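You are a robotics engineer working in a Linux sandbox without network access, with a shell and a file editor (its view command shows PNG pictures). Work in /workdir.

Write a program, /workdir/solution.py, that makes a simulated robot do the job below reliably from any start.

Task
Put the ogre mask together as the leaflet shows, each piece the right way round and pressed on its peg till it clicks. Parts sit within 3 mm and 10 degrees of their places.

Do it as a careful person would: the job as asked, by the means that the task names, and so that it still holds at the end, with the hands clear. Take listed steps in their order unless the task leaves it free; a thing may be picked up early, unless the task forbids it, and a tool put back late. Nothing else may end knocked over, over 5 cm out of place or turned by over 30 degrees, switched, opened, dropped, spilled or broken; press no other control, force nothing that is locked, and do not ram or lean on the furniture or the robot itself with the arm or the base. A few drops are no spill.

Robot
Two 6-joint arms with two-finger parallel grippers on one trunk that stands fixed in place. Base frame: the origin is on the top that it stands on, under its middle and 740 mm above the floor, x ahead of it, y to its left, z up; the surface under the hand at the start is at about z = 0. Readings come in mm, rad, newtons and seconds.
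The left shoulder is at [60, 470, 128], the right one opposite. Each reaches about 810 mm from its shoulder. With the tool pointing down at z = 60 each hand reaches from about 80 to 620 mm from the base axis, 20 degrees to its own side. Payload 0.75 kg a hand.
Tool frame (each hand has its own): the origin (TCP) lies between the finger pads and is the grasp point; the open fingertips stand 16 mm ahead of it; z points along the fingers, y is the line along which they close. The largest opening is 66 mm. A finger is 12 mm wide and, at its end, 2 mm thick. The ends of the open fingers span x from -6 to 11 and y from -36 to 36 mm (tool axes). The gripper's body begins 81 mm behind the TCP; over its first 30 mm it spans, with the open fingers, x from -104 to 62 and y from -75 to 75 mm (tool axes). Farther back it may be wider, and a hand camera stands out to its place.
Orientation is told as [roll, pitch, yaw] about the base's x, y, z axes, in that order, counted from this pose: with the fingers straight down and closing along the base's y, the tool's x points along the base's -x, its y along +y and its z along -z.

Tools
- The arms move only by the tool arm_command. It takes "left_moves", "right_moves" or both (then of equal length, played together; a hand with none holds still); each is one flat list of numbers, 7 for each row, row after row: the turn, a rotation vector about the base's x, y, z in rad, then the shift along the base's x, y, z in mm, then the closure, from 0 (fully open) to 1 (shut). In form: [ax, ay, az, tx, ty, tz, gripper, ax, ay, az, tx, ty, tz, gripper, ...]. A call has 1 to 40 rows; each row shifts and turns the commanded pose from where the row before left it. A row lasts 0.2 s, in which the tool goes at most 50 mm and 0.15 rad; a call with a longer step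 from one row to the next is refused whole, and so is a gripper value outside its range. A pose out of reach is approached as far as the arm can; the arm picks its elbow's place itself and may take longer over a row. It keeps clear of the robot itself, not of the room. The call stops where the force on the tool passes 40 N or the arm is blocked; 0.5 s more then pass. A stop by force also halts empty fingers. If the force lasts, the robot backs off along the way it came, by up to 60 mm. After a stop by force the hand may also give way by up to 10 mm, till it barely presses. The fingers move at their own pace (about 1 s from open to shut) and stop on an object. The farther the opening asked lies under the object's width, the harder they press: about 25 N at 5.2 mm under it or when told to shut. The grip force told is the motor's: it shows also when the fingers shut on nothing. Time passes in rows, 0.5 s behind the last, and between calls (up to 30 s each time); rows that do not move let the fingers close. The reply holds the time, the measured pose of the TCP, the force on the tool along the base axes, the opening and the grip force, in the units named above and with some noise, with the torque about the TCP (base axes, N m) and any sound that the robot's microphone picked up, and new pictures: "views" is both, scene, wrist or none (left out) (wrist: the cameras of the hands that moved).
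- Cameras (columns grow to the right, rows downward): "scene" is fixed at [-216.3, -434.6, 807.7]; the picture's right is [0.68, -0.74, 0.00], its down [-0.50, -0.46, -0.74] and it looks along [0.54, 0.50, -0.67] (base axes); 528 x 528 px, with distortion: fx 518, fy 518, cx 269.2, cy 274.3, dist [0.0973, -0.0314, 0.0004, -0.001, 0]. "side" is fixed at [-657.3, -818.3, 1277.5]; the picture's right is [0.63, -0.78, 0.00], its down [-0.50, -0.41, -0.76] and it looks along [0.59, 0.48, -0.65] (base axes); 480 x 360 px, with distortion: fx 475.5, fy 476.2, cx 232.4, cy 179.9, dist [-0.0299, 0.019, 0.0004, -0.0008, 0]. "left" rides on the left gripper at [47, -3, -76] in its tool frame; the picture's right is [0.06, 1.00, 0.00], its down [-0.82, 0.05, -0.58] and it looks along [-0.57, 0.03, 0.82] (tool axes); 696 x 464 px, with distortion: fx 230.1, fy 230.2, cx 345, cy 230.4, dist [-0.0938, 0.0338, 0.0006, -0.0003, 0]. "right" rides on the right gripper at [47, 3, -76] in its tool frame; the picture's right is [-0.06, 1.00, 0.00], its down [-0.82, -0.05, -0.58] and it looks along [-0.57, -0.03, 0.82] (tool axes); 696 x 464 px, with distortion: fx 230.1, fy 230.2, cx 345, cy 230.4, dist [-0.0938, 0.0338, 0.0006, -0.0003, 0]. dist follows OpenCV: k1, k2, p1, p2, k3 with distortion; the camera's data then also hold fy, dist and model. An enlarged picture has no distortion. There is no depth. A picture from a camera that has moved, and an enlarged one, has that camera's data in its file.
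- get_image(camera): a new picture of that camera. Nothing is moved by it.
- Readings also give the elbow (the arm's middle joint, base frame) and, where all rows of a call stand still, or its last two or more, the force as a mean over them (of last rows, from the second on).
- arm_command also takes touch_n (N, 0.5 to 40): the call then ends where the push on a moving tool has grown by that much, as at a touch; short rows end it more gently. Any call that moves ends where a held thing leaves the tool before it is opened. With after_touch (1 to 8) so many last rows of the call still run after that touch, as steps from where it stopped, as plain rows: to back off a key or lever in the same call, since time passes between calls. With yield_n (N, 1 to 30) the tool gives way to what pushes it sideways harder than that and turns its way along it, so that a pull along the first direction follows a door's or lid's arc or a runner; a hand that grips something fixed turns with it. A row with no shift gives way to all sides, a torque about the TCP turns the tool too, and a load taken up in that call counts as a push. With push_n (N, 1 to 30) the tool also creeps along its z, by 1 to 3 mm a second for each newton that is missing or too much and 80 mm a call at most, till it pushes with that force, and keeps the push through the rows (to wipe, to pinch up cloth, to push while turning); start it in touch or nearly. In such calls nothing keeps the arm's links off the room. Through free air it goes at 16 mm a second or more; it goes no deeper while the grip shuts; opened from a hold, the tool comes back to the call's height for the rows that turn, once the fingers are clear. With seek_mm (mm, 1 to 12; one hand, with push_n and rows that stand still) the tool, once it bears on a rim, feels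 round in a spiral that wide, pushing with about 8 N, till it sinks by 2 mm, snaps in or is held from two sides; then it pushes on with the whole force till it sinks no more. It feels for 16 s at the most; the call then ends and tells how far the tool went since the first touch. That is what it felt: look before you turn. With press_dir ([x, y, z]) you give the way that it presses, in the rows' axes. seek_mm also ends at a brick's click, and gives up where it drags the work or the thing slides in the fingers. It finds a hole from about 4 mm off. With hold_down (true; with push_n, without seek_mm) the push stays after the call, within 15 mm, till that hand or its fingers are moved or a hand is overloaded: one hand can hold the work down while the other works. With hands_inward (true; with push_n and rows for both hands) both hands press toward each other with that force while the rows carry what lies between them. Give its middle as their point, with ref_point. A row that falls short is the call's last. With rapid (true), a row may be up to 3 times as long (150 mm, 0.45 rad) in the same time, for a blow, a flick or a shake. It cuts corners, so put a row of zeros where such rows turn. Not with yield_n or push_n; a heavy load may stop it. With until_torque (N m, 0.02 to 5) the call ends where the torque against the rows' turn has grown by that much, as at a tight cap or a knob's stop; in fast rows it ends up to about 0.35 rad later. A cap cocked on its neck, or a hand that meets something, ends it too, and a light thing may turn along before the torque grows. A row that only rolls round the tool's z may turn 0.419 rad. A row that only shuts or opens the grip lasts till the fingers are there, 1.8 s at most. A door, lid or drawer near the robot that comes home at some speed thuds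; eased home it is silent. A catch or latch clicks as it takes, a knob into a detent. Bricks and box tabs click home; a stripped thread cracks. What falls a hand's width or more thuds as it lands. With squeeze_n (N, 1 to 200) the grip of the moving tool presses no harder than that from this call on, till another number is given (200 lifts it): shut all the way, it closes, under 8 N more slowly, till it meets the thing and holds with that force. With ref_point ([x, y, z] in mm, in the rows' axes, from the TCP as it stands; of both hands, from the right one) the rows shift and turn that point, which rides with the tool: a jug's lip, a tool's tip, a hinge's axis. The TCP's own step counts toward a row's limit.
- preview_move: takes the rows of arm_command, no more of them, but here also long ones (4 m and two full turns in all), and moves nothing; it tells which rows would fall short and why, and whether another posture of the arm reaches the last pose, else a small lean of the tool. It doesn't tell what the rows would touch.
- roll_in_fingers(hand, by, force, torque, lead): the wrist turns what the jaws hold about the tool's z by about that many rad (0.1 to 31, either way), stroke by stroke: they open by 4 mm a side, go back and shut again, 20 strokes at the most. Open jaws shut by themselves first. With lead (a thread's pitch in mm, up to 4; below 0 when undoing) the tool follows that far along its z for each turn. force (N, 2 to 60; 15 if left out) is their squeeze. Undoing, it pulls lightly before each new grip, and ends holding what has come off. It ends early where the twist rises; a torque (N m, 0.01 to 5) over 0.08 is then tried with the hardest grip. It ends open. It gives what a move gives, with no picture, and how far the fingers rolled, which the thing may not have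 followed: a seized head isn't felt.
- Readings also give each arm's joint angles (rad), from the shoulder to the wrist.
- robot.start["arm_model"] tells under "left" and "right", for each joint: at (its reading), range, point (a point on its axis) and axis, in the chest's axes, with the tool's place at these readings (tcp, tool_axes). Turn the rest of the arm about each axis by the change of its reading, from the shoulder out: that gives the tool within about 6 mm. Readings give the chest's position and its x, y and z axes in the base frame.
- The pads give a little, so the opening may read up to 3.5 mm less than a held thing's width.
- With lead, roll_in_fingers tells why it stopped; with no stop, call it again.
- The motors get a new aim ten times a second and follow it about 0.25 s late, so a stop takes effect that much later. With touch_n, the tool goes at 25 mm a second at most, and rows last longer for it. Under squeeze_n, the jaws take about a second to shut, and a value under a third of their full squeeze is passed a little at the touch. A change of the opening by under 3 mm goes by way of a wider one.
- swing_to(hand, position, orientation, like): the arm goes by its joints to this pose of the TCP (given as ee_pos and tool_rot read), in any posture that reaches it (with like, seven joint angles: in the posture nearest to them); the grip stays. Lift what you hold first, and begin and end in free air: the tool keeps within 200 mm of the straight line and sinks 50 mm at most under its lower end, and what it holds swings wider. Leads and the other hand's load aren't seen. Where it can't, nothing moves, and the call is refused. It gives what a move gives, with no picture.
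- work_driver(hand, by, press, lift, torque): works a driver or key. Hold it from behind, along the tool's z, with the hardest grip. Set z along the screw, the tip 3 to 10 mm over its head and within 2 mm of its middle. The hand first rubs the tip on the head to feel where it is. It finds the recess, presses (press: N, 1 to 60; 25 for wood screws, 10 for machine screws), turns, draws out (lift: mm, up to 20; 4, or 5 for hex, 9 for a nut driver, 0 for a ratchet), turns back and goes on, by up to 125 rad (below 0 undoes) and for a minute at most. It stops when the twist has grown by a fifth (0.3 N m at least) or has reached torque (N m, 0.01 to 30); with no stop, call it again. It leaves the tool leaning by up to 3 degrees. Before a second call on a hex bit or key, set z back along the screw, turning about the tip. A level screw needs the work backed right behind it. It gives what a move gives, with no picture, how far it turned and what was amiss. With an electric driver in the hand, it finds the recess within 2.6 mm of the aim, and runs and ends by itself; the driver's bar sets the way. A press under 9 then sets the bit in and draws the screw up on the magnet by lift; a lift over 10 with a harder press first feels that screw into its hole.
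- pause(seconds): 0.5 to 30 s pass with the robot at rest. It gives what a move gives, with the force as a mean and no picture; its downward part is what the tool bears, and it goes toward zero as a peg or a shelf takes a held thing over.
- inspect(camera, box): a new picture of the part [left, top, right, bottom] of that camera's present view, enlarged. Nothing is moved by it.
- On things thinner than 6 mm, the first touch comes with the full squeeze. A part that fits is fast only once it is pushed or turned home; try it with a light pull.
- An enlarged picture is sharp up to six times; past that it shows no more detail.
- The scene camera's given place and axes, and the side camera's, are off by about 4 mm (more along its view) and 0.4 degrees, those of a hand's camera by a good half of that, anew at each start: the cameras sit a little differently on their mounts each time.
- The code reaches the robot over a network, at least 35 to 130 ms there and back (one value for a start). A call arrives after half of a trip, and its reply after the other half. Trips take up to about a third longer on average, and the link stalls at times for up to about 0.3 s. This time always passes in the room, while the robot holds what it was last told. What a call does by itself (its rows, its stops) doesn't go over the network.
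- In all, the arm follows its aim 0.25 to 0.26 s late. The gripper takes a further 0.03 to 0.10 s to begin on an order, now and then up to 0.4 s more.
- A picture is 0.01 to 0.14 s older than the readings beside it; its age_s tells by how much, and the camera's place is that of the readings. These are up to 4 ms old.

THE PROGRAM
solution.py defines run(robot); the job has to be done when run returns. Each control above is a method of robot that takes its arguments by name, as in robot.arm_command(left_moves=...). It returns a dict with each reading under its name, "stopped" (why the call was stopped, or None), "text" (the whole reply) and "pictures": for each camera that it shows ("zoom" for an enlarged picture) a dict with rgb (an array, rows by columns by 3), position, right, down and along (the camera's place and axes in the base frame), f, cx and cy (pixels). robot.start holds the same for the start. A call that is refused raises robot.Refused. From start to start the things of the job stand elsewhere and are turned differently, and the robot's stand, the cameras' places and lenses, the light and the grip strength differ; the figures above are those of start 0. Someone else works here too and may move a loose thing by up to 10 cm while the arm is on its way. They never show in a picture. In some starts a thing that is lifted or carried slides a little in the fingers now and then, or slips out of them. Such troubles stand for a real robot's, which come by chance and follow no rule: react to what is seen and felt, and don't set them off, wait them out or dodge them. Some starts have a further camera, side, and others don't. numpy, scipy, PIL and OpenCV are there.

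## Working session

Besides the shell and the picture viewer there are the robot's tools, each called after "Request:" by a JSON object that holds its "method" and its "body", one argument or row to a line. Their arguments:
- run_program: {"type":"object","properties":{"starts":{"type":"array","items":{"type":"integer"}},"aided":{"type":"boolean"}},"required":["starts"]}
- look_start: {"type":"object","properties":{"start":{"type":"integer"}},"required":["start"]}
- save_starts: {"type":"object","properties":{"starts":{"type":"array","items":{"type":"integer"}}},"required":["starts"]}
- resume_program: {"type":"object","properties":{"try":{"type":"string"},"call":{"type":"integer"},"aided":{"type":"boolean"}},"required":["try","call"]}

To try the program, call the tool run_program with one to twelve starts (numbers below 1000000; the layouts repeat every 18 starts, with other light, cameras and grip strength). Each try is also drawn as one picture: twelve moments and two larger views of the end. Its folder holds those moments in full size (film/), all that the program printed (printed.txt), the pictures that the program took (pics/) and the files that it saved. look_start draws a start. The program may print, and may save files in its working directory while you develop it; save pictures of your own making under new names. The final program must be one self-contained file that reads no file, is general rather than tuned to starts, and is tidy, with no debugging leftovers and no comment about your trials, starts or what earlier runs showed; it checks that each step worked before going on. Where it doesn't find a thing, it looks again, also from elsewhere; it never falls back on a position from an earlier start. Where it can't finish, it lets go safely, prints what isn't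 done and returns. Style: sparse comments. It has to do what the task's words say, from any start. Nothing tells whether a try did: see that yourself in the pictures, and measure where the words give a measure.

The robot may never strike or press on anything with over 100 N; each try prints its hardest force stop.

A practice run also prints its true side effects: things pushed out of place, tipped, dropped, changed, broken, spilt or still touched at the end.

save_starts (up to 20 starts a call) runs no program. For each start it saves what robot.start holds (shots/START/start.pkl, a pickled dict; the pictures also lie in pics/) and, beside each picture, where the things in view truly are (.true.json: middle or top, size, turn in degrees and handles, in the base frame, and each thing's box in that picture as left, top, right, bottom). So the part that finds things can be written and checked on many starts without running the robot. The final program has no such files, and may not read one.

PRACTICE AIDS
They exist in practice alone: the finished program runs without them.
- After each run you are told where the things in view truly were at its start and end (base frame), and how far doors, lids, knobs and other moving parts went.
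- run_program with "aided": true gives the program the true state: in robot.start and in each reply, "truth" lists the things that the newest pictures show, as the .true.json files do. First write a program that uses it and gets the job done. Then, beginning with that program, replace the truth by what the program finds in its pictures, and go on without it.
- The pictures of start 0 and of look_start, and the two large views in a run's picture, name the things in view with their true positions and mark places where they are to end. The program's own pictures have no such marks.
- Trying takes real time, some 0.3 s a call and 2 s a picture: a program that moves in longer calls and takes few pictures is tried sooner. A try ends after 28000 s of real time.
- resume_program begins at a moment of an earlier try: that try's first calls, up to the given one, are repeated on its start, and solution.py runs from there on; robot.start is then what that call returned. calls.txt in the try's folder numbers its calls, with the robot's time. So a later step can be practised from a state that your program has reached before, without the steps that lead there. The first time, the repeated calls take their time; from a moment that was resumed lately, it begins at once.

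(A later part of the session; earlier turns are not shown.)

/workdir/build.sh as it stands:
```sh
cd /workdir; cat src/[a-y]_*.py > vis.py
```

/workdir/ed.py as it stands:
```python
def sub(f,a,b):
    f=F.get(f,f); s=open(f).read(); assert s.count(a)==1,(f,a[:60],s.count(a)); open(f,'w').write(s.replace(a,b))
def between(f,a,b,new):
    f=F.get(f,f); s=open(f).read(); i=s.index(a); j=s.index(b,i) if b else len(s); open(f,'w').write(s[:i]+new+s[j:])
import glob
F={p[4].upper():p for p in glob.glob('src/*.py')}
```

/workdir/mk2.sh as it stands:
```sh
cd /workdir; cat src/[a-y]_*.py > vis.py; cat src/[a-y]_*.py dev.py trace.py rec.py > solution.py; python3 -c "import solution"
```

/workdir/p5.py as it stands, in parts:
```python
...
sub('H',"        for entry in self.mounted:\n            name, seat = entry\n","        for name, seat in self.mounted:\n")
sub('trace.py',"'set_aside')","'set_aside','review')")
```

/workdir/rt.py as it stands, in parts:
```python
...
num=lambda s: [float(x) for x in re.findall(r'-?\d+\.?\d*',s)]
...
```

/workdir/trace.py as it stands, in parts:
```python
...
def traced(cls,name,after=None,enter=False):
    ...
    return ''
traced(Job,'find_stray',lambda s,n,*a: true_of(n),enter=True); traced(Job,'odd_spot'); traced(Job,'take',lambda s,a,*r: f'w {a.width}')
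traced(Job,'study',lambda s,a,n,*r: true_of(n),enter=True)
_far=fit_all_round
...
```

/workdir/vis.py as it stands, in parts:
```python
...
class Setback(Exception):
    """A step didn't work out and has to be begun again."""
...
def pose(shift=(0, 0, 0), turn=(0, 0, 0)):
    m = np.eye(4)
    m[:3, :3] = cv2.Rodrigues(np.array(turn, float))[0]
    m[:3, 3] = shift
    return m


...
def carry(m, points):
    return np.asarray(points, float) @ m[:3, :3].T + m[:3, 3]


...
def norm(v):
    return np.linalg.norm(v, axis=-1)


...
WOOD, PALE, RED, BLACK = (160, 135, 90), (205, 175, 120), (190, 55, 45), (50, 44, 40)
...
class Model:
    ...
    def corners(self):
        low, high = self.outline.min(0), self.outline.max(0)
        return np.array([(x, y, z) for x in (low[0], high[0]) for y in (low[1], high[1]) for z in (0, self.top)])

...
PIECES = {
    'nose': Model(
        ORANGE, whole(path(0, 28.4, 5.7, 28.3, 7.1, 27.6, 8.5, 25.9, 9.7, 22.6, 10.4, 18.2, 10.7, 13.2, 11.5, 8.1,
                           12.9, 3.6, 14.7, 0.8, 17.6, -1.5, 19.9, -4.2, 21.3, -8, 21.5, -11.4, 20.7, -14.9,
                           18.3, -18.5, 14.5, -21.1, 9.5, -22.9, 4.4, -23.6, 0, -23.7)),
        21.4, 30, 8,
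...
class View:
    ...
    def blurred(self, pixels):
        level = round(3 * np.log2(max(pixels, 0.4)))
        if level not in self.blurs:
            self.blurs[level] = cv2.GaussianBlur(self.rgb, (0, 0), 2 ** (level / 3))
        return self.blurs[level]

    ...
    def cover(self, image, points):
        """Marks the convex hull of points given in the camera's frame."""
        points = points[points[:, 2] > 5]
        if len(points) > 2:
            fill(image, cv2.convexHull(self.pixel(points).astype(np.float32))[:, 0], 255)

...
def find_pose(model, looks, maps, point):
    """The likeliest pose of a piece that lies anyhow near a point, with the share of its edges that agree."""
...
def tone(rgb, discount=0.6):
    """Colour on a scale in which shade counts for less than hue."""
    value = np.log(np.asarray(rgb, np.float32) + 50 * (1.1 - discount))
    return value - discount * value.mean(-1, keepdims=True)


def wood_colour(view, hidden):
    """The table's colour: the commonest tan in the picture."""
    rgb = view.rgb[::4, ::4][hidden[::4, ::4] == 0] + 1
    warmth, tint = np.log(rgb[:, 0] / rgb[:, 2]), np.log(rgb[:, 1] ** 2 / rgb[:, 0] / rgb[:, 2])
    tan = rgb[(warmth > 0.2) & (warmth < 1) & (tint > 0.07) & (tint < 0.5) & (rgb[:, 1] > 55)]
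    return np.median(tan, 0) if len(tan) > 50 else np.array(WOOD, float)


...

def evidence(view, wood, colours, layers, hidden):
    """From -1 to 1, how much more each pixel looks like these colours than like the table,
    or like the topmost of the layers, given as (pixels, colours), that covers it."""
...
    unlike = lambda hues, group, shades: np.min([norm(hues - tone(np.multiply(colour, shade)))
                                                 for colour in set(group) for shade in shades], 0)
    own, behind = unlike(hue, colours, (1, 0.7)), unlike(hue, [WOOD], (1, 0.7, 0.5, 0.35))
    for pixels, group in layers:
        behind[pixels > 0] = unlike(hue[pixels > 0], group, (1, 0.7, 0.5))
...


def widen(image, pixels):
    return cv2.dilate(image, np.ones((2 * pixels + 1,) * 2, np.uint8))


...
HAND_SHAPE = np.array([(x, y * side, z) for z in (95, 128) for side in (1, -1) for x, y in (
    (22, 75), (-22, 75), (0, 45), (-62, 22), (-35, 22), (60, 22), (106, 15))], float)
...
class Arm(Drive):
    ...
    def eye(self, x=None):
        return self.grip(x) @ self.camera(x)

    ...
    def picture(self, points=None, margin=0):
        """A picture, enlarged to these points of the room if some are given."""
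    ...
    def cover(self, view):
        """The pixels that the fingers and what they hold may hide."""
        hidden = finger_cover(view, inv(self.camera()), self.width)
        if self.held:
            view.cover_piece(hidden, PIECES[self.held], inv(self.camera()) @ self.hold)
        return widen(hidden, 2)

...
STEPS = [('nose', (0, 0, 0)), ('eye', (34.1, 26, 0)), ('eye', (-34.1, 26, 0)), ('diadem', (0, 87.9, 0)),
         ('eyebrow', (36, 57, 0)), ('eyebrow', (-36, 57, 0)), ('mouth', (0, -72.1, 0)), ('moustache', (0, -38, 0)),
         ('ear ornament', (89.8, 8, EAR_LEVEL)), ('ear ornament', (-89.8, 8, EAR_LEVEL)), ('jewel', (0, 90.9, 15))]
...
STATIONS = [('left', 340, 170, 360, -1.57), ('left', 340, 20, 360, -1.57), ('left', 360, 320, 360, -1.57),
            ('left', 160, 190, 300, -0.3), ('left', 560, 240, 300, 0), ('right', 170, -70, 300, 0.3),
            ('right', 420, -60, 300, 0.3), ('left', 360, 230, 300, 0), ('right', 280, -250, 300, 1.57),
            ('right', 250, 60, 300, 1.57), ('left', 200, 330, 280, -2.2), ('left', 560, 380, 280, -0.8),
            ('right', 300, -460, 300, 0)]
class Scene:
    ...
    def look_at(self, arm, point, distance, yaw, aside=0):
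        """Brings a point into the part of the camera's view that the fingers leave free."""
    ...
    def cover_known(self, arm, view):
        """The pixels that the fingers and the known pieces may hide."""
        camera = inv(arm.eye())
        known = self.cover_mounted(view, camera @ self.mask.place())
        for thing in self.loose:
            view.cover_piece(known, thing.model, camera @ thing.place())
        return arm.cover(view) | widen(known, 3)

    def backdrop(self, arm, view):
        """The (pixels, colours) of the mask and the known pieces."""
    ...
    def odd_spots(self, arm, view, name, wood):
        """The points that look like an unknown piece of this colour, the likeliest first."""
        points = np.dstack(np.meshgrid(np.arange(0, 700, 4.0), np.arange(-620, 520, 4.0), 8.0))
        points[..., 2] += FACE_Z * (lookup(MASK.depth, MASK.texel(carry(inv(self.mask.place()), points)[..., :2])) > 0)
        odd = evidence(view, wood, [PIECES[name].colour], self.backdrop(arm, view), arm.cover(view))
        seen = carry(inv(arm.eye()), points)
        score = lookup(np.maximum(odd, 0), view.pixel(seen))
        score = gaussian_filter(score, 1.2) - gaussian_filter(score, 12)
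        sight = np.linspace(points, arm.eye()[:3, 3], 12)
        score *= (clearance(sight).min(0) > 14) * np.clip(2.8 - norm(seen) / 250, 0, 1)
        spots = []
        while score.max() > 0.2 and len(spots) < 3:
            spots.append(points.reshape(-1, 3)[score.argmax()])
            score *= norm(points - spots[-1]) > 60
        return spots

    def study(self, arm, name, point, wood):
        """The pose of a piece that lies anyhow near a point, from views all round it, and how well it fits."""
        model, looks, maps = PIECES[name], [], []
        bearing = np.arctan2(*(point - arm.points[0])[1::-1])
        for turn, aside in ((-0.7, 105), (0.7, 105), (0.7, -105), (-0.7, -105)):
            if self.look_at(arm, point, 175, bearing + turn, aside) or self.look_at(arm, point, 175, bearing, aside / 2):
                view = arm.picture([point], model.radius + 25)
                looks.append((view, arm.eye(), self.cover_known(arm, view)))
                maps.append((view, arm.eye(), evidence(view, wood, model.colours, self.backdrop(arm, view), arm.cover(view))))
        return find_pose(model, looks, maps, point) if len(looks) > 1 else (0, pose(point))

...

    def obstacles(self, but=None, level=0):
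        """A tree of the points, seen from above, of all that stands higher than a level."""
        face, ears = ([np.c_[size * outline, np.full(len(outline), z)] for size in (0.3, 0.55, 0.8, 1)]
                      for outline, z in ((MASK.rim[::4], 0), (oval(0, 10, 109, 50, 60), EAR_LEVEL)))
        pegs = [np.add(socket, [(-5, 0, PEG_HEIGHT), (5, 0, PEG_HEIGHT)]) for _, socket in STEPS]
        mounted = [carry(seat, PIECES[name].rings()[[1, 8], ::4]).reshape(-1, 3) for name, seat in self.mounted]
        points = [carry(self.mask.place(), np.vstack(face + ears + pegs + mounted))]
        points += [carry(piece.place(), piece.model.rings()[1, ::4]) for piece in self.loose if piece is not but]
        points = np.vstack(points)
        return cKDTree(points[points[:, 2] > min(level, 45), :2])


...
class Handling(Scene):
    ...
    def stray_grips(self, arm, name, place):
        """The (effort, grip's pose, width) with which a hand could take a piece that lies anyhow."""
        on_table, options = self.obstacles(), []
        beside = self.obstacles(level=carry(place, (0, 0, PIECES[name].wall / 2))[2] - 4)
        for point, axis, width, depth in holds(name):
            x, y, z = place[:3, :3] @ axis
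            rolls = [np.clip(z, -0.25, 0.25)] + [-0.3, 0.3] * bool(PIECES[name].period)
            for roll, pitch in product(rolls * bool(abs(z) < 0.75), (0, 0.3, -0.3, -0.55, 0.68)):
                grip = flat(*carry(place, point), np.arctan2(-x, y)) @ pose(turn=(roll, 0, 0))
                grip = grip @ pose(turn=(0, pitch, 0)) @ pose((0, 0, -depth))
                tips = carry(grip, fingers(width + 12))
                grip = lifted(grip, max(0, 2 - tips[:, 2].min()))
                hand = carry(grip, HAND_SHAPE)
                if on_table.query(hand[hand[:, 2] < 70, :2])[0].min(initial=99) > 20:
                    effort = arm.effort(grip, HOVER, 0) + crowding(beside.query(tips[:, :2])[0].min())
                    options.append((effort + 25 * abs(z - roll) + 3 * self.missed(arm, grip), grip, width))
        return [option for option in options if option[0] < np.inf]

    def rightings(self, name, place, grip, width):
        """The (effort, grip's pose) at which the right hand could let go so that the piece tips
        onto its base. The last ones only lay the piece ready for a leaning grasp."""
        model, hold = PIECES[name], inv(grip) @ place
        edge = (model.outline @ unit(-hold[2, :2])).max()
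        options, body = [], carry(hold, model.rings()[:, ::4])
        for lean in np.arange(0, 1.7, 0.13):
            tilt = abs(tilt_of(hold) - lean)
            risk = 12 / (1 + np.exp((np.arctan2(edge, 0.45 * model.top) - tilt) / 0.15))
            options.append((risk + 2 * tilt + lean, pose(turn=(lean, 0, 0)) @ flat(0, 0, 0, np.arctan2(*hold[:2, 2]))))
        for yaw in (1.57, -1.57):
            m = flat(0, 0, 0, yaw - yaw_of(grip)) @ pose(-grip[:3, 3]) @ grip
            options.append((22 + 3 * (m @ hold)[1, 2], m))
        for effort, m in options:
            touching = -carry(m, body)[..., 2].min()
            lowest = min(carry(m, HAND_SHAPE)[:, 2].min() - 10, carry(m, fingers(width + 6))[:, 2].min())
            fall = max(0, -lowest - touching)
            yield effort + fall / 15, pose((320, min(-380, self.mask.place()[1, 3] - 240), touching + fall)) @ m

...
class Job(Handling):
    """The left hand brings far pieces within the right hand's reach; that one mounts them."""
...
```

View /workdir/v/a.png

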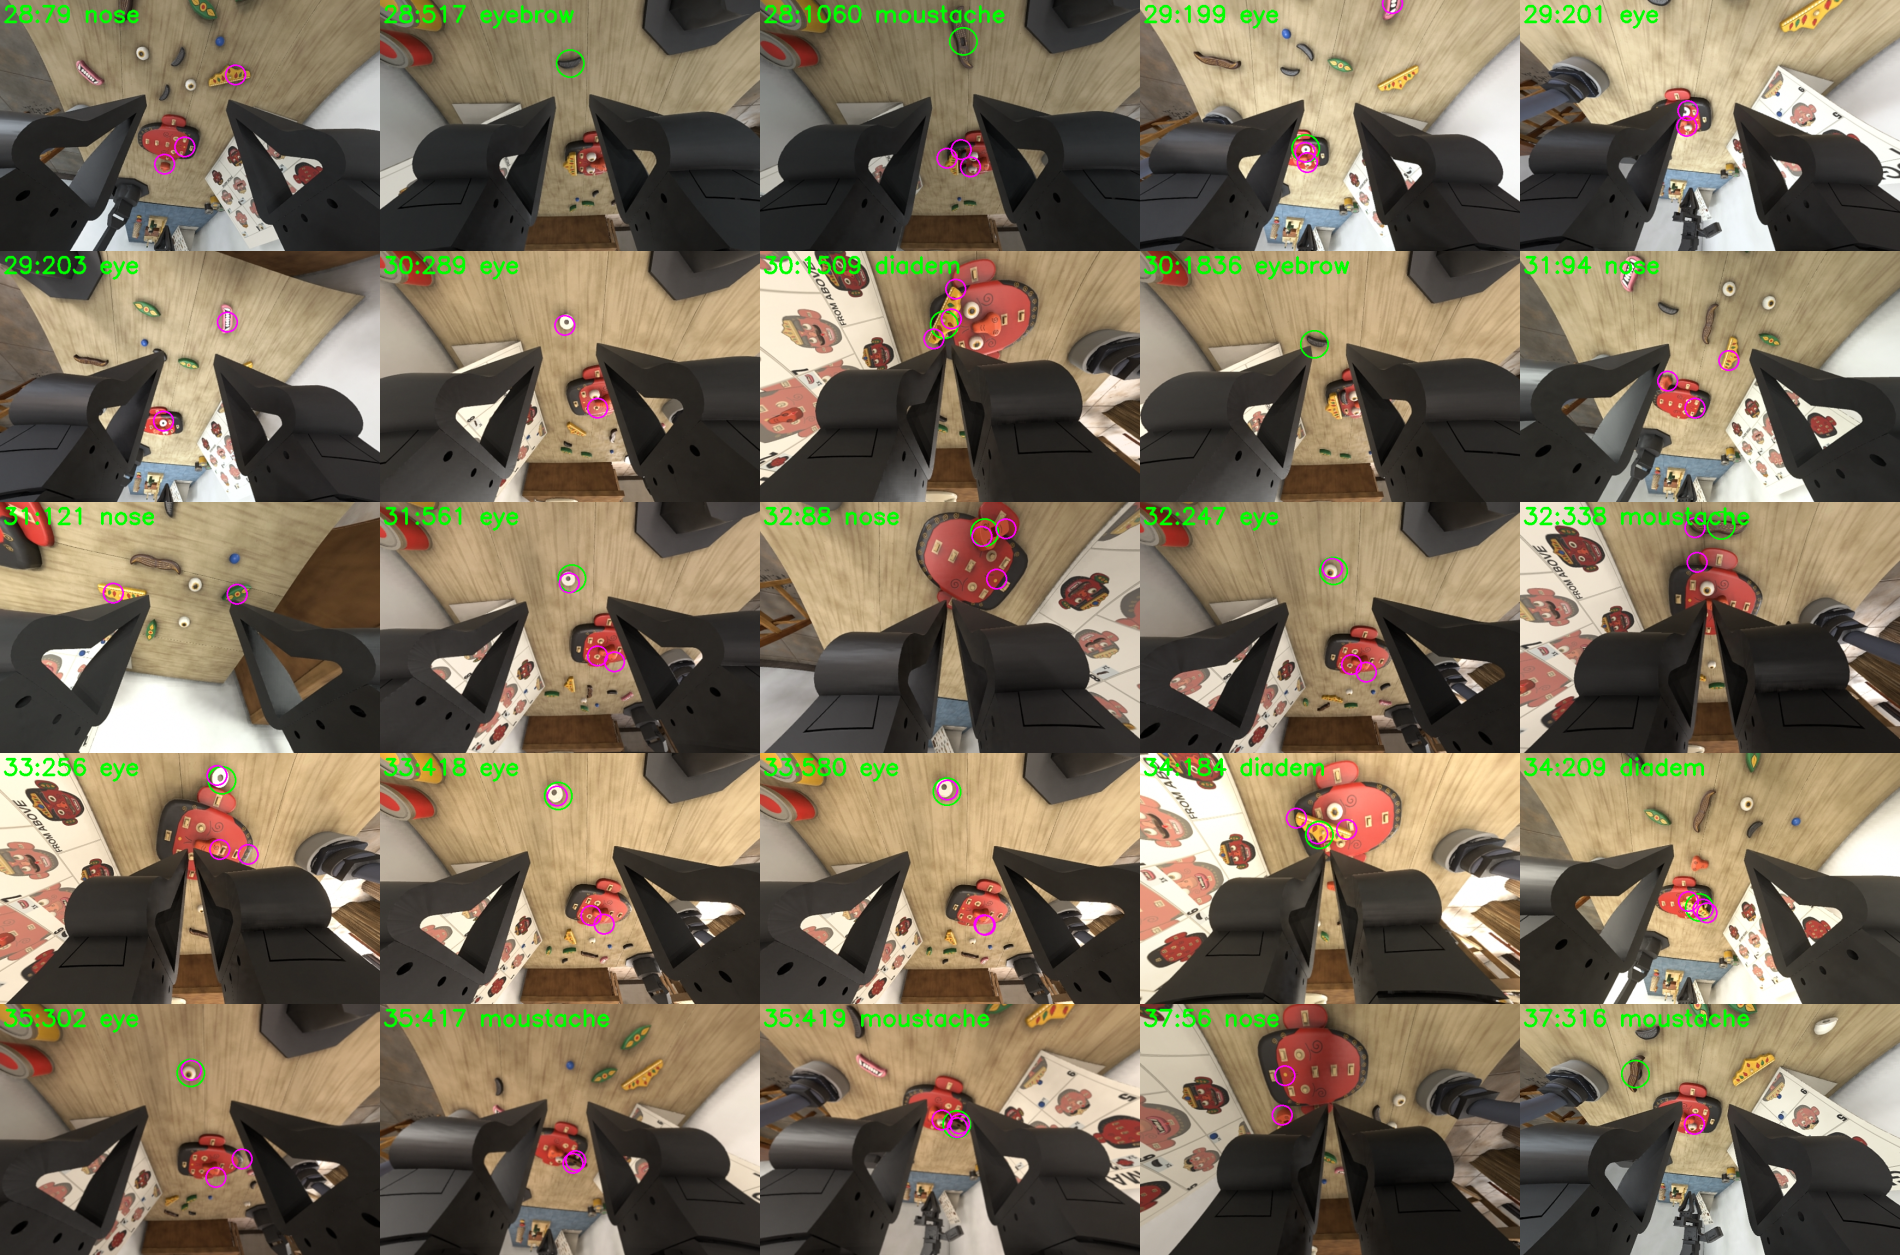

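```bash
cd /workdir && cat > p6.py <<'EOF'
from ed import *
sub('H',"self.backdrop(arm, view), arm.cover(view))\n        seen","self.backdrop(arm, view), self.cover_known(arm, view))\n        seen")
between('D','def evidence(','def widen(','''def evidence(view, wood, colours, layers, hidden):
    """From -1 to 1, how much more each pixel looks like these colours than like the table,
    or like the topmost of the layers, given as (pixels, colours), that covers it."""
    hue = tone(cv2.medianBlur(np.uint8(view.blurred(0.7)), 2 * int(view.f / 150) - 1) * WOOD / wood)
    unlike = lambda hues, group: np.min([norm(hues - tone(np.multiply(colour, shade)))
                                         for colour in set(group) for shade in (1, 0.7, 0.5)], 0)
    own, behind = unlike(hue, colours), unlike(hue, [WOOD])
    for pixels, group in layers:
        behind[pixels > 0] = unlike(hue[pixels > 0], group)
    return np.float32(np.clip(3 * (behind - own) / (behind + own + 0.15), -1, 1) * (hidden == 0))


''')
EOF
PYTHONPATH=. python p6.py && bash build.sh; export OMP_NUM_THREADS=1 OPENBLAS_NUM_THREADS=1; time python st2.py
```

```text
024_start27 {'n': 18, 'false': 2, 'rank0': 4}
024_start28 {'n': 37, 'false': 15, 'rank0': 20, 'rank1': 3}
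024_start29 {'n': 16, 'false': 5, 'rank0': 4}
024_start30 {'n': 27, 'false': 10, 'rank0': 22, 'rankX': 1}
025_start31 {'n': 27, 'false': 15, 'rank0': 10, 'rank1': 2}
025_start32 {'n': 12, 'false': 21, 'rank0': 4, 'rank2': 1, 'rankX': 1}
025_start33 {'n': 30, 'false': 31, 'rank0': 21}
025_start34 {'n': 22, 'false': 7, 'rank0': 10, 'rank1': 1}
025_start35 {'n': 35, 'false': 31, 'rank0': 12, 'rankX': 1, 'rank1': 1}
025_start37 {'n': 21, 'false': 39, 'rank0': 11}
real	0m59.070s
user	1m40.409s
sys	0m6.121s
```

```bash
cd /workdir && cat > p6.py <<'EOF'
from ed import *
between('H','    def study(','    def obstacles(','''    def nearer_arm(self, point):
        return self.arms['right' if norm(point[:2] - self.arms['right'].points[0, :2]) < 570 else 'left']

    def study(self, name, point, wood):
        """How well, and in which pose, a piece that lies anyhow near a point fits views from all round it."""
        arm, model, looks, maps = self.nearer_arm(point), PIECES[name], [], []
        bearing = np.arctan2(*(point - arm.points[0])[1::-1])
        for turn, aside in ((-0.7, 105), (0.7, 105), (0.7, -105), (-0.7, -105)):
            if any(self.look_at(arm, point, 175, *way) for way in ((bearing + turn, aside), (bearing, aside / 2))):
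                view = arm.picture([point], model.radius + 25)
                odd = evidence(view, wood, model.colours, self.backdrop(arm, view), arm.cover(view))
                looks.append((view, arm.eye(), self.cover_known(arm, view)))
                maps.append((view, arm.eye(), odd))
        return find_pose(model, looks, maps, point) if len(looks) > 1 else (0, pose(point))

    def find_stray(self, name, near):
        """The pose of a piece that has fallen. It is first looked for near a point."""
        stations = [] if near is None else [(self.nearer_arm(near).side, *near, 300, yaw) for yaw in (1.4, -1.4)]
        refuted = []
        for side, x, y, distance, yaw in stations + STATIONS:
            arm = self.arms[side]
            if not self.look_at(arm, (x, y, 0), distance, yaw):
                continue
            view = arm.picture()
            wood = wood_colour(view, arm.cover(view))
            for point in self.odd_spots(arm, view, name, wood):
                if all(norm(point - other) > 35 for other in refuted):
                    share, place = self.study(name, point, wood)
                    if 0.28 < share < 0.65:
                        closer = self.study(name, carry(place, PIECES[name].corners().mean(0)), wood)
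                        share, place = max((share, place), closer, key=lambda result: result[0])
                    if share > 0.5:
                        return place
                    refuted.append(point)
        raise Setback('no %s is to be seen' % name)

''')
sub('I',"(0, 0.3, -0.3, -0.55, 0.68)","(0, 0.3, -0.3, -0.55, 0.62, 0.74)")
sub('I',"carry(m, HAND_SHAPE)[:, 2].min() - 10,","carry(m, HAND_SHAPE)[:, 2].min() - 7,")
sub('I',"effort + fall / 15","effort + fall / 6")
sub('trace.py',"traced(Job,'odd_spot');","traced(Job,'odd_spots');")
sub('trace.py',"traced(Job,'study',lambda s,a,n,*r:","traced(Job,'study',lambda s,n,*r:")
EOF
PYTHONPATH=. python p6.py && bash build.sh; cat rec.py; cat replay.py; cat rt.py
```

```text
RNG=[None]; DONE=set()
_mount=Job.mount
def mount(s,name,seat,grasp):
    k=len(s.mounted); arm=s.arms['right']
    if RNG[0] is None: RNG[0]=np.random.default_rng(int(abs(ROB[0].start['left_ee_pos'][0]*10+ROB[0].start['right_ee_pos'][1]*1000)))
    r=RNG[0]
    if k in DONE or r.random()>SHARE: DONE.add(k); return _mount(s,name,seat,grasp)
    DONE.add(k)
    for _ in range(300):
        over=r.random()<0.4
        xy=s.mask.place()[:2,3]+r.uniform(-70,70,2) if over else np.array([r.uniform(150,400),r.uniform(-350,60)])
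        if not over and s.obstacles().query(xy)[0]<25: continue
        lean=r.uniform(0,1.0) if over else r.uniform(1.1,1.6); a=r.uniform(0,6.28)
        m=pose((*xy,r.uniform(95,110) if over else r.uniform(70,90)),lean*np.array([np.cos(a),np.sin(a),0]))@flat(0,0,0,r.uniform(-3,3))
        if arm.effort(m,30,70)<np.inf and abs(arm.angles(m)[5]-arm.q[5])<2.5: break
    else: return _mount(s,name,seat,grasp)
    note(f'@@ DROP {name} over={over} '+fmt(m)); s.travel(arm,m); arm.set_width(min(66,arm.width+14)); arm.send([arm.aim]*3); arm.set_width(0)
    raise Setback('own drop')
Job.mount=mount
SHARE=0.5
SHARE=1.0
_run2=run
def run(robot):
    k=int(abs(robot.start['left_ee_pos'][0]*10))%2
    STEPS[:]=[STEPS[i] for i in ([1,3,4,10],[0,1,7,8])[k]]
    _send=Drive.send
    def send(s,a):
        if len(ROB[0].log)>900: raise RuntimeError('long enough')
        return _send(s,a)
    Drive.send=send
    _run2(robot)
# exact replay of a logged run; dumps each study's inputs
import sys,pickle,glob,cv2,numpy as np,importlib.util,inspect,os
run=sys.argv[1]; L=pickle.load(open(f'/workdir/runs/{run}/log.pkl','rb'))
spec=importlib.util.spec_from_file_location('sol',f'/workdir/runs/{run}/solution.py'); S=importlib.util.module_from_spec(spec); spec.loader.exec_module(S)
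os.makedirs(f'/tmp/rp_{run}',exist_ok=True); os.chdir(f'/tmp/rp_{run}')
FILES=sorted((f for f in glob.glob(f'/workdir/runs/{run}/pics/*.png') if '/000_' not in f),key=lambda f:int(f.split('/')[-1].split('_')[0]))
FILE=dict(zip([i for i,d in enumerate(L) if i and d['pictures']],FILES))
def reply(i):
    d=dict(L[i]); P={}
    for c,p in d['pictures'].items():
        f=FILE.get(i,f'/workdir/runs/{run}/pics/{i:03d}_{c}.png')
        P[c]={**{a:b for a,b in p.items() if a!='jpg'},'rgb':cv2.imread(f)[...,::-1].copy() if os.path.exists(f) else cv2.imdecode(p['jpg'],1)}
    d['pictures']=P; return d
class R:
    class Refused(Exception): pass
    def __init__(s): s.i=0; s.start=reply(0)
    def __getattr__(s,n):
        def f(**kw):
            s.i+=1
            if s.i>=len(L) or L[s.i]['call']!=n: raise SystemExit(f'diverged at {s.i}')
            return reply(s.i)
        return f
r=R(); S.Logged.save=lambda s:None; OUT=[]
def state(job,arm):
    return dict(i=r.i,mask=job.mask.place(),mounted=list(job.mounted),loose=[(t.name,t.place()) for t in job.loose],eye=arm.eye(),cam=arm.camera(),width=arm.width,side=arm.side)
_ck=S.Scene.cover_known
def ck(s,arm,view):
    f=inspect.stack()[1]; l=f.frame.f_locals
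    if f.function!='spot_pieces':
        OUT.append(dict(state(s,arm),fn=f.function,name=l['name'],point=l.get('point'),wood=l['wood'],truth=[t for d in L[r.i:r.i+1] for t in (d.get('truth') or []) if S.NM.get(t['name'],t['name'])==l['name']]))
        pickle.dump(OUT,open(f'/workdir/v/study_{run}.pkl','wb'))
    return _ck(s,arm,view)
S.Scene.cover_known=ck
S.run(r)
import sys,re
num=lambda s: [float(x) for x in re.findall(r'-?\d+\.?\d*',s)]
import numpy as np
for run in sys.argv[1:]:
    print('==',run); out=''; odd=None; tops=[]; last=None
    for l in open(f'runs/{run}/trace.txt'):
        i=l[:4].strip()
        if '@@' in l: out+='\n'+i+' DROP '+l.split('DROP ')[1].split(' over')[0]+':'
        elif 'odd_spot' in l:
            r=l.split('->')[1]; odd=None if 'None' in r else num(r)[:2]; out+='.' if odd is None else ''; tops=[]
        elif 'all round' in l: tops.append(num(l.split('all round')[1])[:2])
        elif '< study' in l:
            T=[num(t) for t in re.findall(r'\[[^\]]*\] yaw \S+ tilt \S+',l)]; T.sort(key=lambda t:np.hypot(t[0]-odd[0],t[1]-odd[1]))
            b=max(tops,default=[0,0]); near=T and np.hypot(T[0][0]-odd[0],T[0][1]-odd[1])<60
            out+=f" [{i} "+(f"({T[0][0]:.0f},{T[0][1]:.0f},{T[0][2]:.0f}) t{T[0][4]:.0f}" if near else f"x({odd[0]:.0f},{odd[1]:.0f})")+f" {'no' if '-> None' in l else ''}{b[1]:.0f}/{b[0]:.2f}]"
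        elif re.match(r' *\d+ +take ',l) and 'move_stray' in (last or ''): out+=' take'+l.split('take ')[1][0]+l.split(' w ')[1].strip()[:2]
        elif '!!' in l:
            m=l.split('!!')[1].split(':',1)[1].strip()[:40]
            if not out.endswith(m+'!'): out+=' !'+m+'!'
        elif 'thud' in l or 'pop' in l: out+=' *'+l.split('heard=')[1].strip()
        elif '> mount' in l: out+=f' M{i}'
        if '> ' in l[:14] : last=l
    print(out)
```

```bash
cd /workdir && python - <<'EOF'
s=open('rec.py').read()
s=s.replace("""    k=int(abs(robot.start['left_ee_pos'][0]*10))%2
    STEPS[:]=[STEPS[i] for i in ([1,3,4,10],[0,1,7,8])[k]]
""","""    k=int(abs(robot.start['left_ee_pos'][0]*10))%3
    FULL=list(STEPS); SUB=[STEPS[i] for i in ([1,3,4,10],[0,1,7,8],[1,2,6,7])[k]]; _prep=Job.prepare
    def prep(s): STEPS[:]=FULL; _prep(s); STEPS[:]=SUB
    Job.prepare=prep
""")
open('rec.py','w').write(s)
s=open('rt.py').read()
s=s.replace("""        elif 'odd_spot' in l:
            r=l.split('->')[1]; odd=None if 'None' in r else num(r)[:2]; out+='.' if odd is None else ''; tops=[]
""","""        elif 'odd_spot' in l: out+='.'
        elif '> study' in l: odd=num(l.split('[')[1])[:2]; tops=[]
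""").replace("{'no' if '-> None' in l else ''}","")
open('rt.py','w').write(s)
EOF
sed -i "s/if f.function!='spot_pieces':/if f.function!='spot_pieces':\n        fn=f.function.rstrip('s')/; s/fn=f.function,name/fn=fn,name/" replay.py; bash mk2.sh
```

```text
(no output)
```

Request:
{"method": "run_program", "body": {
  "starts": [44,45,46,47,48],
  "aided": true
}}

```text
start 44: the program ran to its end; ended at 724 s after 428 calls; force stops 0; side effects: none; picture: runs/027_start44/film.png
truly, at the start (base frame, mm): ogre mask middle [280.0, -110.0, 19.0], turned -99.0 degrees; carved nose middle [99.0, 108.0, 15.0], turned 137.0 degrees; round eye middle [119.0, -13.0, 10.0], turned -91.0 degrees; round eye middle [220.0, 175.0, 10.0], turned -172.0 degrees; gilt diadem middle [421.0, 67.0, 12.0], turned -104.0 degrees; eyebrow middle [248.0, 35.0, 8.0], turned -105.0 degrees; eyebrow middle [288.0, 309.0, 8.0], turned 154.0 degrees; fanged mouth middle [125.0, 259.0, 8.0], turned 12.0 degrees; moustache middle [447.0, 221.0, 8.0], turned -135.0 degrees; ear ornament middle [515.0, 146.0, 10.0], turned 165.0 degrees; ear ornament middle [445.0, 358.0, 10.0], turned 154.0 degrees; brow jewel middle [377.0, 258.0, 8.0], turned 85.0 degrees; leaflet middle [579.0, -156.0, 133.0], turned -97.0 degrees
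truly, at the end (base frame, mm): ogre mask middle [280.0, -110.0, 19.0], turned -99.0 degrees; carved nose middle [281.0, -110.0, 45.0], turned -99.0 degrees; round eye middle [299.0, -147.0, 40.0], turned -120.0 degrees; round eye middle [220.0, 175.0, 10.0], turned -172.0 degrees; gilt diadem middle [421.0, 67.0, 12.0], turned -104.0 degrees; eyebrow middle [250.0, 51.0, 8.0], turned -137.0 degrees; eyebrow middle [288.0, 309.0, 8.0], turned 154.0 degrees; fanged mouth middle [125.0, 259.0, 8.0], turned 12.0 degrees; moustache middle [241.0, -103.0, 38.0], turned -99.0 degrees; ear ornament middle [272.0, -200.0, 24.0], turned -100.0 degrees; ear ornament middle [445.0, 358.0, 10.0], turned 154.0 degrees; brow jewel middle [377.0, 258.0, 8.0], turned 85.0 degrees; leaflet middle [579.0, -156.0, 133.0], turned -97.0 degrees; enamel tin middle [518.0, -569.0, 26.0], turned -99.0 degrees; enamel tin middle [586.0, -525.0, 26.0], turned -99.0 degrees; desk fan speed dial middle [539.0, 679.0, 202.0], turned to 0.0 degrees (shut 0.0, open 120.0)
truly, parts that move: desk fan speed dial turns from 0 (shut) to 120 (open) degrees: 0 at the start, 0 to 0 on the way, 0 at the end
The mask is put together.
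cpu 122 mounted 4 setbacks 0 []

start 45: the program ran to its end; ended at 1440 s after 713 calls; force stops 0; side effects: none; picture: runs/027_start45/film.png
truly, at the start (base frame, mm): ogre mask middle [287.0, -114.0, 19.0], turned -83.0 degrees; carved nose middle [363.0, 85.0, 15.0], turned -99.0 degrees; round eye middle [127.0, 44.0, 10.0], turned -70.0 degrees; round eye middle [324.0, 182.0, 10.0], turned -46.0 degrees; gilt diadem middle [452.0, 116.0, 12.0], turned -94.0 degrees; eyebrow middle [194.0, 78.0, 8.0], turned -40.0 degrees; eyebrow middle [156.0, 229.0, 8.0], turned -80.0 degrees; fanged mouth middle [596.0, 214.0, 8.0], turned -145.0 degrees; moustache middle [448.0, 262.0, 8.0], turned -134.0 degrees; ear ornament middle [436.0, 365.0, 10.0], turned 22.0 degrees; ear ornament middle [217.0, 364.0, 10.0], turned -152.0 degrees; brow jewel middle [211.0, 160.0, 8.0], turned -43.0 degrees; leaflet middle [619.0, -124.0, 133.0], turned -99.0 degrees
truly, at the end (base frame, mm): ogre mask middle [288.0, -118.0, 19.0], turned -82.0 degrees; carved nose middle [363.0, 85.0, 15.0], turned -99.0 degrees; round eye middle [317.0, -149.0, 40.0], turned 82.0 degrees; round eye middle [308.0, -81.0, 40.0], turned 84.0 degrees; gilt diadem middle [452.0, 116.0, 12.0], turned -94.0 degrees; eyebrow middle [194.0, 78.0, 8.0], turned -40.0 degrees; eyebrow middle [156.0, 229.0, 8.0], turned -80.0 degrees; fanged mouth middle [215.0, -129.0, 38.0], turned -82.0 degrees; moustache middle [249.0, -124.0, 38.0], turned -80.0 degrees; ear ornament middle [436.0, 365.0, 10.0], turned 22.0 degrees; ear ornament middle [217.0, 364.0, 10.0], turned -152.0 degrees; brow jewel middle [211.0, 160.0, 8.0], turned -43.0 degrees; enamel tin middle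 [553.0, -534.0, 26.0], turned -99.0 degrees; leaflet middle [619.0, -124.0, 133.0], turned -99.0 degrees; enamel tin middle [535.0, -642.0, 26.0], turned -99.0 degrees; enamel tin middle [603.0, -598.0, 26.0], turned -99.0 degrees
truly, parts that move: desk fan vanes turns from 0 (shut) to 180 (open) degrees: 0 at the start, 0 to 0 on the way, 0 at the end; top tool chest drawer slides from 0 (shut) to 475 (open) mm: 0 at the start, 0 to 0 on the way, 0 at the end
The mask is put together.
cpu 354 mounted 4 setbacks 1 ['move_stray: the fingers came down on something']

start 46: the program ran to its end; ended at 1121 s after 601 calls; force stops 0; side effects: none; picture: runs/027_start46/film.png
truly, at the start (base frame, mm): ogre mask middle [286.0, -77.0, 19.0], turned -98.0 degrees; carved nose middle [96.0, 55.0, 15.0], turned -114.0 degrees; round eye middle [351.0, 137.0, 10.0], turned -26.0 degrees; round eye middle [223.0, 210.0, 10.0], turned -172.0 degrees; gilt diadem middle [449.0, 177.0, 12.0], turned 18.0 degrees; eyebrow middle [279.0, 106.0, 8.0], turned -116.0 degrees; eyebrow middle [315.0, 205.0, 8.0], turned -121.0 degrees; fanged mouth middle [68.0, 150.0, 8.0], turned -50.0 degrees; moustache middle [206.0, 320.0, 8.0], turned 61.0 degrees; ear ornament middle [361.0, 307.0, 10.0], turned -114.0 degrees; ear ornament middle [454.0, 351.0, 10.0], turned 137.0 degrees; brow jewel middle [411.0, 250.0, 8.0], turned -17.0 degrees; leaflet middle [601.0, -142.0, 133.0], turned -103.0 degrees; desk fan speed dial middle [575.0, 714.0, 202.0], turned to 0.0 degrees (shut 0.0, open 120.0); desk fan middle [644.0, 703.0, 355.0], turned -99.0 degrees
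truly, at the end (base frame, mm): ogre mask middle [284.0, -80.0, 19.0], turned -94.0 degrees; carved nose middle [96.0, 55.0, 15.0], turned -114.0 degrees; round eye middle [306.0, -116.0, 40.0], turned 105.0 degrees; round eye middle [223.0, 210.0, 10.0], turned -172.0 degrees; gilt diadem middle [380.0, -86.0, 42.0], turned -94.0 degrees; eyebrow middle [337.0, -120.0, 38.0], turned -94.0 degrees; eyebrow middle [315.0, 205.0, 8.0], turned -121.0 degrees; fanged mouth middle [68.0, 150.0, 8.0], turned -50.0 degrees; moustache middle [206.0, 320.0, 8.0], turned 61.0 degrees; ear ornament middle [361.0, 307.0, 10.0], turned -114.0 degrees; ear ornament middle [454.0, 351.0, 10.0], turned 137.0 degrees; brow jewel middle [373.0, -86.0, 53.0], turned 51.0 degrees; enamel tin middle [553.0, -534.0, 26.0], turned -99.0 degrees; leaflet middle [601.0, -142.0, 133.0], turned -103.0 degrees; enamel tin middle [535.0, -642.0, 26.0], turned -99.0 degrees
truly, parts that move: desk fan speed dial turns from 0 (shut) to 120 (open) degrees: 0 at the start, 0 to 0 on the way, 0 at the end
The mask is put together.
cpu 208 mounted 4 setbacks 2 ['move_stray: the fingers came down on something', 'move_stray: the fingers came down on something']

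start 47: the program ran to its end; ended at 1045 s after 563 calls; force stops 0; side effects: none; picture: runs/027_start47/film.png
truly, at the start (base frame, mm): ogre mask middle [255.0, -143.0, 19.0], turned -84.0 degrees; carved nose middle [445.0, 54.0, 15.0], turned -135.0 degrees; round eye middle [158.0, 96.0, 10.0], turned -6.0 degrees; round eye middle [308.0, 287.0, 10.0], turned 108.0 degrees; gilt diadem middle [543.0, 165.0, 12.0], turned -144.0 degrees; eyebrow middle [282.0, 224.0, 8.0], turned -41.0 degrees; eyebrow middle [237.0, 170.0, 8.0], turned 175.0 degrees; fanged mouth middle [463.0, 340.0, 8.0], turned 102.0 degrees; moustache middle [47.0, 188.0, 8.0], turned -9.0 degrees; ear ornament middle [370.0, 197.0, 10.0], turned -105.0 degrees; ear ornament middle [254.0, 353.0, 10.0], turned 67.0 degrees; brow jewel middle [235.0, 259.0, 8.0], turned 111.0 degrees; leaflet middle [583.0, -159.0, 133.0], turned -99.0 degrees
truly, at the end (base frame, mm): ogre mask middle [253.0, -144.0, 19.0], turned -85.0 degrees; carved nose middle [445.0, 54.0, 15.0], turned -135.0 degrees; round eye middle [280.0, -176.0, 40.0], turned -37.0 degrees; round eye middle [308.0, 287.0, 10.0], turned 108.0 degrees; gilt diadem middle [348.0, -135.0, 42.0], turned -85.0 degrees; eyebrow middle [282.0, 224.0, 8.0], turned -41.0 degrees; eyebrow middle [311.0, -175.0, 38.0], turned -84.0 degrees; fanged mouth middle [463.0, 340.0, 8.0], turned 102.0 degrees; moustache middle [47.0, 188.0, 8.0], turned -9.0 degrees; ear ornament middle [370.0, 197.0, 10.0], turned -105.0 degrees; ear ornament middle [254.0, 353.0, 10.0], turned 67.0 degrees; brow jewel middle [342.0, -136.0, 53.0], turned -5.0 degrees; leaflet middle [583.0, -159.0, 133.0], turned -99.0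 degrees; enamel tin middle [518.0, -569.0, 26.0], turned -99.0 degrees; enamel tin middle [586.0, -525.0, 26.0], turned -99.0 degrees; desk fan speed dial middle [539.0, 679.0, 202.0], turned to 0.0 degrees (shut 0.0, open 120.0)
truly, parts that move: desk fan speed dial turns from 0 (shut) to 120 (open) degrees: 0 at the start, 0 to 0 on the way, 0 at the end
The mask is put together.
cpu 205 mounted 4 setbacks 0 []

start 48: the program ran to its end; ended at 1224 s after 647 calls; force stops 0; side effects: none; picture: runs/027_start48/film.png
truly, at the start (base frame, mm): ogre mask middle [274.0, -128.0, 19.0], turned -89.0 degrees; carved nose middle [362.0, 190.0, 15.0], turned 67.0 degrees; round eye middle [290.0, 264.0, 10.0], turned -10.0 degrees; round eye middle [163.0, 257.0, 10.0], turned -80.0 degrees; gilt diadem middle [400.0, 66.0, 12.0], turned -61.0 degrees; eyebrow middle [460.0, 189.0, 8.0], turned -56.0 degrees; eyebrow middle [169.0, 93.0, 8.0], turned -17.0 degrees; fanged mouth middle [48.0, 137.0, 8.0], turned -154.0 degrees; moustache middle [237.0, 154.0, 8.0], turned 84.0 degrees; ear ornament middle [478.0, 251.0, 10.0], turned -136.0 degrees; ear ornament middle [381.0, 329.0, 10.0], turned 53.0 degrees; brow jewel middle [242.0, 331.0, 8.0], turned -77.0 degrees; leaflet middle [583.0, -159.0, 133.0], turned -99.0 degrees
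truly, at the end (base frame, mm): ogre mask middle [274.0, -128.0, 19.0], turned -89.0 degrees; carved nose middle [362.0, 190.0, 15.0], turned 67.0 degrees; round eye middle [298.0, -93.0, 40.0], turned -158.0 degrees; round eye middle [300.0, -161.0, 40.0], turned 108.0 degrees; gilt diadem middle [400.0, 66.0, 12.0], turned -61.0 degrees; eyebrow middle [460.0, 189.0, 8.0], turned -56.0 degrees; eyebrow middle [169.0, 93.0, 8.0], turned -16.0 degrees; fanged mouth middle [201.0, -130.0, 38.0], turned -88.0 degrees; moustache middle [235.0, -129.0, 38.0], turned -88.0 degrees; ear ornament middle [478.0, 251.0, 10.0], turned -136.0 degrees; ear ornament middle [381.0, 329.0, 10.0], turned 53.0 degrees; brow jewel middle [242.0, 331.0, 8.0], turned -77.0 degrees; leaflet middle [583.0, -159.0, 133.0], turned -99.0 degrees; enamel tin middle [518.0, -569.0, 26.0], turned -99.0 degrees; enamel tin middle [586.0, -525.0, 26.0], turned -99.0 degrees; desk fan speed dial middle [539.0, 679.0, 202.0], turned to 0.0 degrees (shut 0.0, open 120.0)
truly, parts that move: desk fan speed dial turns from 0 (shut) to 120 (open) degrees: 0 at the start, 0 to 0 on the way, 0 at the end
The mask is put together.
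cpu 295 mounted 4 setbacks 3 ['move_stray: a place is out of reach', 'see_piece: the eye is not where it was', 'move_stray: the fingers came down on something']
```

```bash
cd /workdir; python rt.py 027_start44 027_start45 027_start46 027_start47 027_start48
```

```text
== 027_start44

75 DROP nose:. [93 (361,-222,15) t0 1/0.95] M105
134 DROP eye:. [154 (170,10,10) t0 1/0.76] M167
227 DROP moustache:. [244 (238,-205,23) t160 161/0.89] takeR19. [275 x(372,-184) 0/0.00] [285 (320,-421,8) t0 1/0.83] M296
366 DROP ear ornament:. [385 (123,-260,10) t0 0/0.95] M397
== 027_start45

58 DROP eye:. [77 (292,-47,37) t2 1/0.87] takeR29. [113 (320,-378,10) t0 0/0.88] M124
183 DROP eye:. [200 (281,-75,38) t1 2/0.97] !the fingers came down on something!. [218 (281,-74,38) t1 2/0.97] takeR28. [247 (320,-379,10) t0 1/0.99] M258
321 DROP mouth:. [340 (252,-91,41) t19 18/0.97] takeR25. [371 (318,-378,8) t0 0/0.99] M384
441 DROP moustache:. [460 (306,-123,42) t125 125/0.89] takeR14. [498 x(384,-176) 68/0.28] [508 (330,-364,8) t180 180/0.91] takeR19. [544 x(380,-180) 62/0.31] [555 x(383,-139) 119/0.17] [564 x(244,-192) 113/0.20] [573 x(352,-76) 0/0.00].. [590 x(376,-40) 111/0.22].. [610 x(664,476) 158/0.24]. [622 x(184,-92) 0/0.00]. [637 x(456,516) 168/0.11] [650 x(592,492) 93/0.11]. [668 (279,-403,8) t0 0/0.89] M681
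== 027_start46

78 DROP eye:. [97 (290,-35,39) t3 3/0.90] takeR28. [126 (318,-380,10) t0 0/0.90] M137
195 DROP diadem:. [214 (228,-28,40) t2 2/0.94] takeR44. [247 (318,-378,12) t0 0/0.96] M259
312 DROP eyebrow:. [329 (336,-57,36) t179 179/0.81] !the fingers came down on something!. [347 (336,-57,36) t179 179/0.81] !the fingers came down on something!. [366 (336,-57,36) t179 179/0.80] takeR15.. [414 (314,-414,8) t0 1/0.92] M425
485 DROP jewel:. [503 (225,6,10) t90 56/0.65] takeR14. [535 (318,-391,10) t90 92/0.94] takeR18. [564 (318,-389,8) t0 1/1.00] M575
== 027_start47

57 DROP eye:. [77 (238,-90,38) t2 3/0.91] takeR28. [109 x(320,-88) 6/0.07] [119 (325,-384,10) t0 1/0.89] M130
189 DROP diadem:. [206 (242,-93,42) t9 9/0.94] takeR44. [234 (324,-385,12) t0 0/0.98] M245
302 DROP eyebrow:. [322 (81,-64,8) t180 177/0.82] takeR15. [357 (326,-368,8) t180 179/0.88] takeR15. [388 (308,-392,9) t90 90/0.74] takeR13. [417 (323,-394,8) t0 1/0.94] M428
485 DROP jewel:. [502 (267,-81,36) t2 1/0.88] takeR18. [533 (324,-385,8) t0 2/1.00] M544
== 027_start48

82 DROP eye:. [102 (447,-192,10) t155 155/0.99] takeR28 !a place is out of reach!. [134 (373,-263,10) t155 156/1.00] takeR28. [164 x(264,-68) 0/0.00] [174 (330,-397,10) t0 1/0.99] M187 !the eye is not where it was!. [247 (289,40,10) t0 1/0.82]
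260 DROP eye:. [280 (254,-131,39) t1 1/0.81] !the fingers came down on something!. [298 (254,-131,39) t1 1/0.80] takeR28. [329 (329,-378,10) t0 1/0.90] M340
397 DROP mouth:. [417 (258,-94,36) t179 179/0.93] takeR25. [449 x(248,-124) 76/0.13] [457 x(260,-192) 60/0.07] [467 (329,-409,8) t0 0/0.99] M478
536 DROP moustache:. [554 (362,-233,22) t158 159/0.89] takeR19. [584 x(364,-196) 94/0.31] [593 x(300,-201) 56/0.16]. [605 (321,-414,8) t0 1/0.89] M617
```

```bash
cd /workdir && awk '$1>=528 && $1<=672' runs/027_start45/trace.txt | grep "odd_spots" | cut -c1-200; cat show.py | head -20; I=$(awk '$1>=528 && $1<=672' runs/027_start45/trace.txt | grep "odd_spots" | awk '{print $1-1}' | head -3); python show.py 027_start45 3 $I
```

```text
 533   odd_spots R moustache [182. 158. 119.] -> ([ 380. -180.    8.] [ 244. -192.    8.] [352. -76.  38.]) [0] 
 575   odd_spots R moustache [190. 165. 125.] -> () [0] 
 578   odd_spots L moustache [180. 156. 119.] -> ([376. -40.   8.]) [0] 
 595   odd_spots L moustache [182. 158. 121.] -> ([376. -40.   8.]) [0] 
 598   odd_spots L moustache [169. 147. 111.] -> ([664. 476.   8.] [352. -32.   8.]) [0] 
 613   odd_spots L moustache [181. 157. 119.] -> ([184. -92.   8.]) [0] 
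 626   odd_spots L moustache [170. 147. 110.] -> ([456. 516.   8.] [592. 492.   8.]) [0] 
 655   odd_spots R moustache [158. 137. 101.] -> ([ 252. -432.    8.] [ 296. -368.    8.] [ 180. -108.    8.]) [0] 
from dbg import *
import sys
run=sys.argv[1]; L=load(run); I=[]
for a in sys.argv[3:]:
    i=int(a)
    while not L[i]['pictures']: i-=1
    d=L[i]; v=View(list(d['pictures'].values())[0]); im=np.clip(v.rgb,0,255).astype(np.uint8).copy()
    last={}
    for f in d.get('fits',[]):
        k=f[0][0][0]
        if k not in last or f[3]>last[k][3] or k=='mask': last[k]=f
    for k,(bodies,guess,place,share,count) in last.items():
        for n,seat in bodies:
            if n: overlay(v,PIECES.get(n,MASK),place@seat,im,(0,255,255) if k=='mask' else (255,255,0))
    cv2.putText(im,f'{i} '+' '.join(f'{k}:{f[3]:.2f}' for k,f in last.items()),(5,20),0,.6,(255,255,255),2)
    I.append(im)
sheet(I,int(sys.argv[2]))
```

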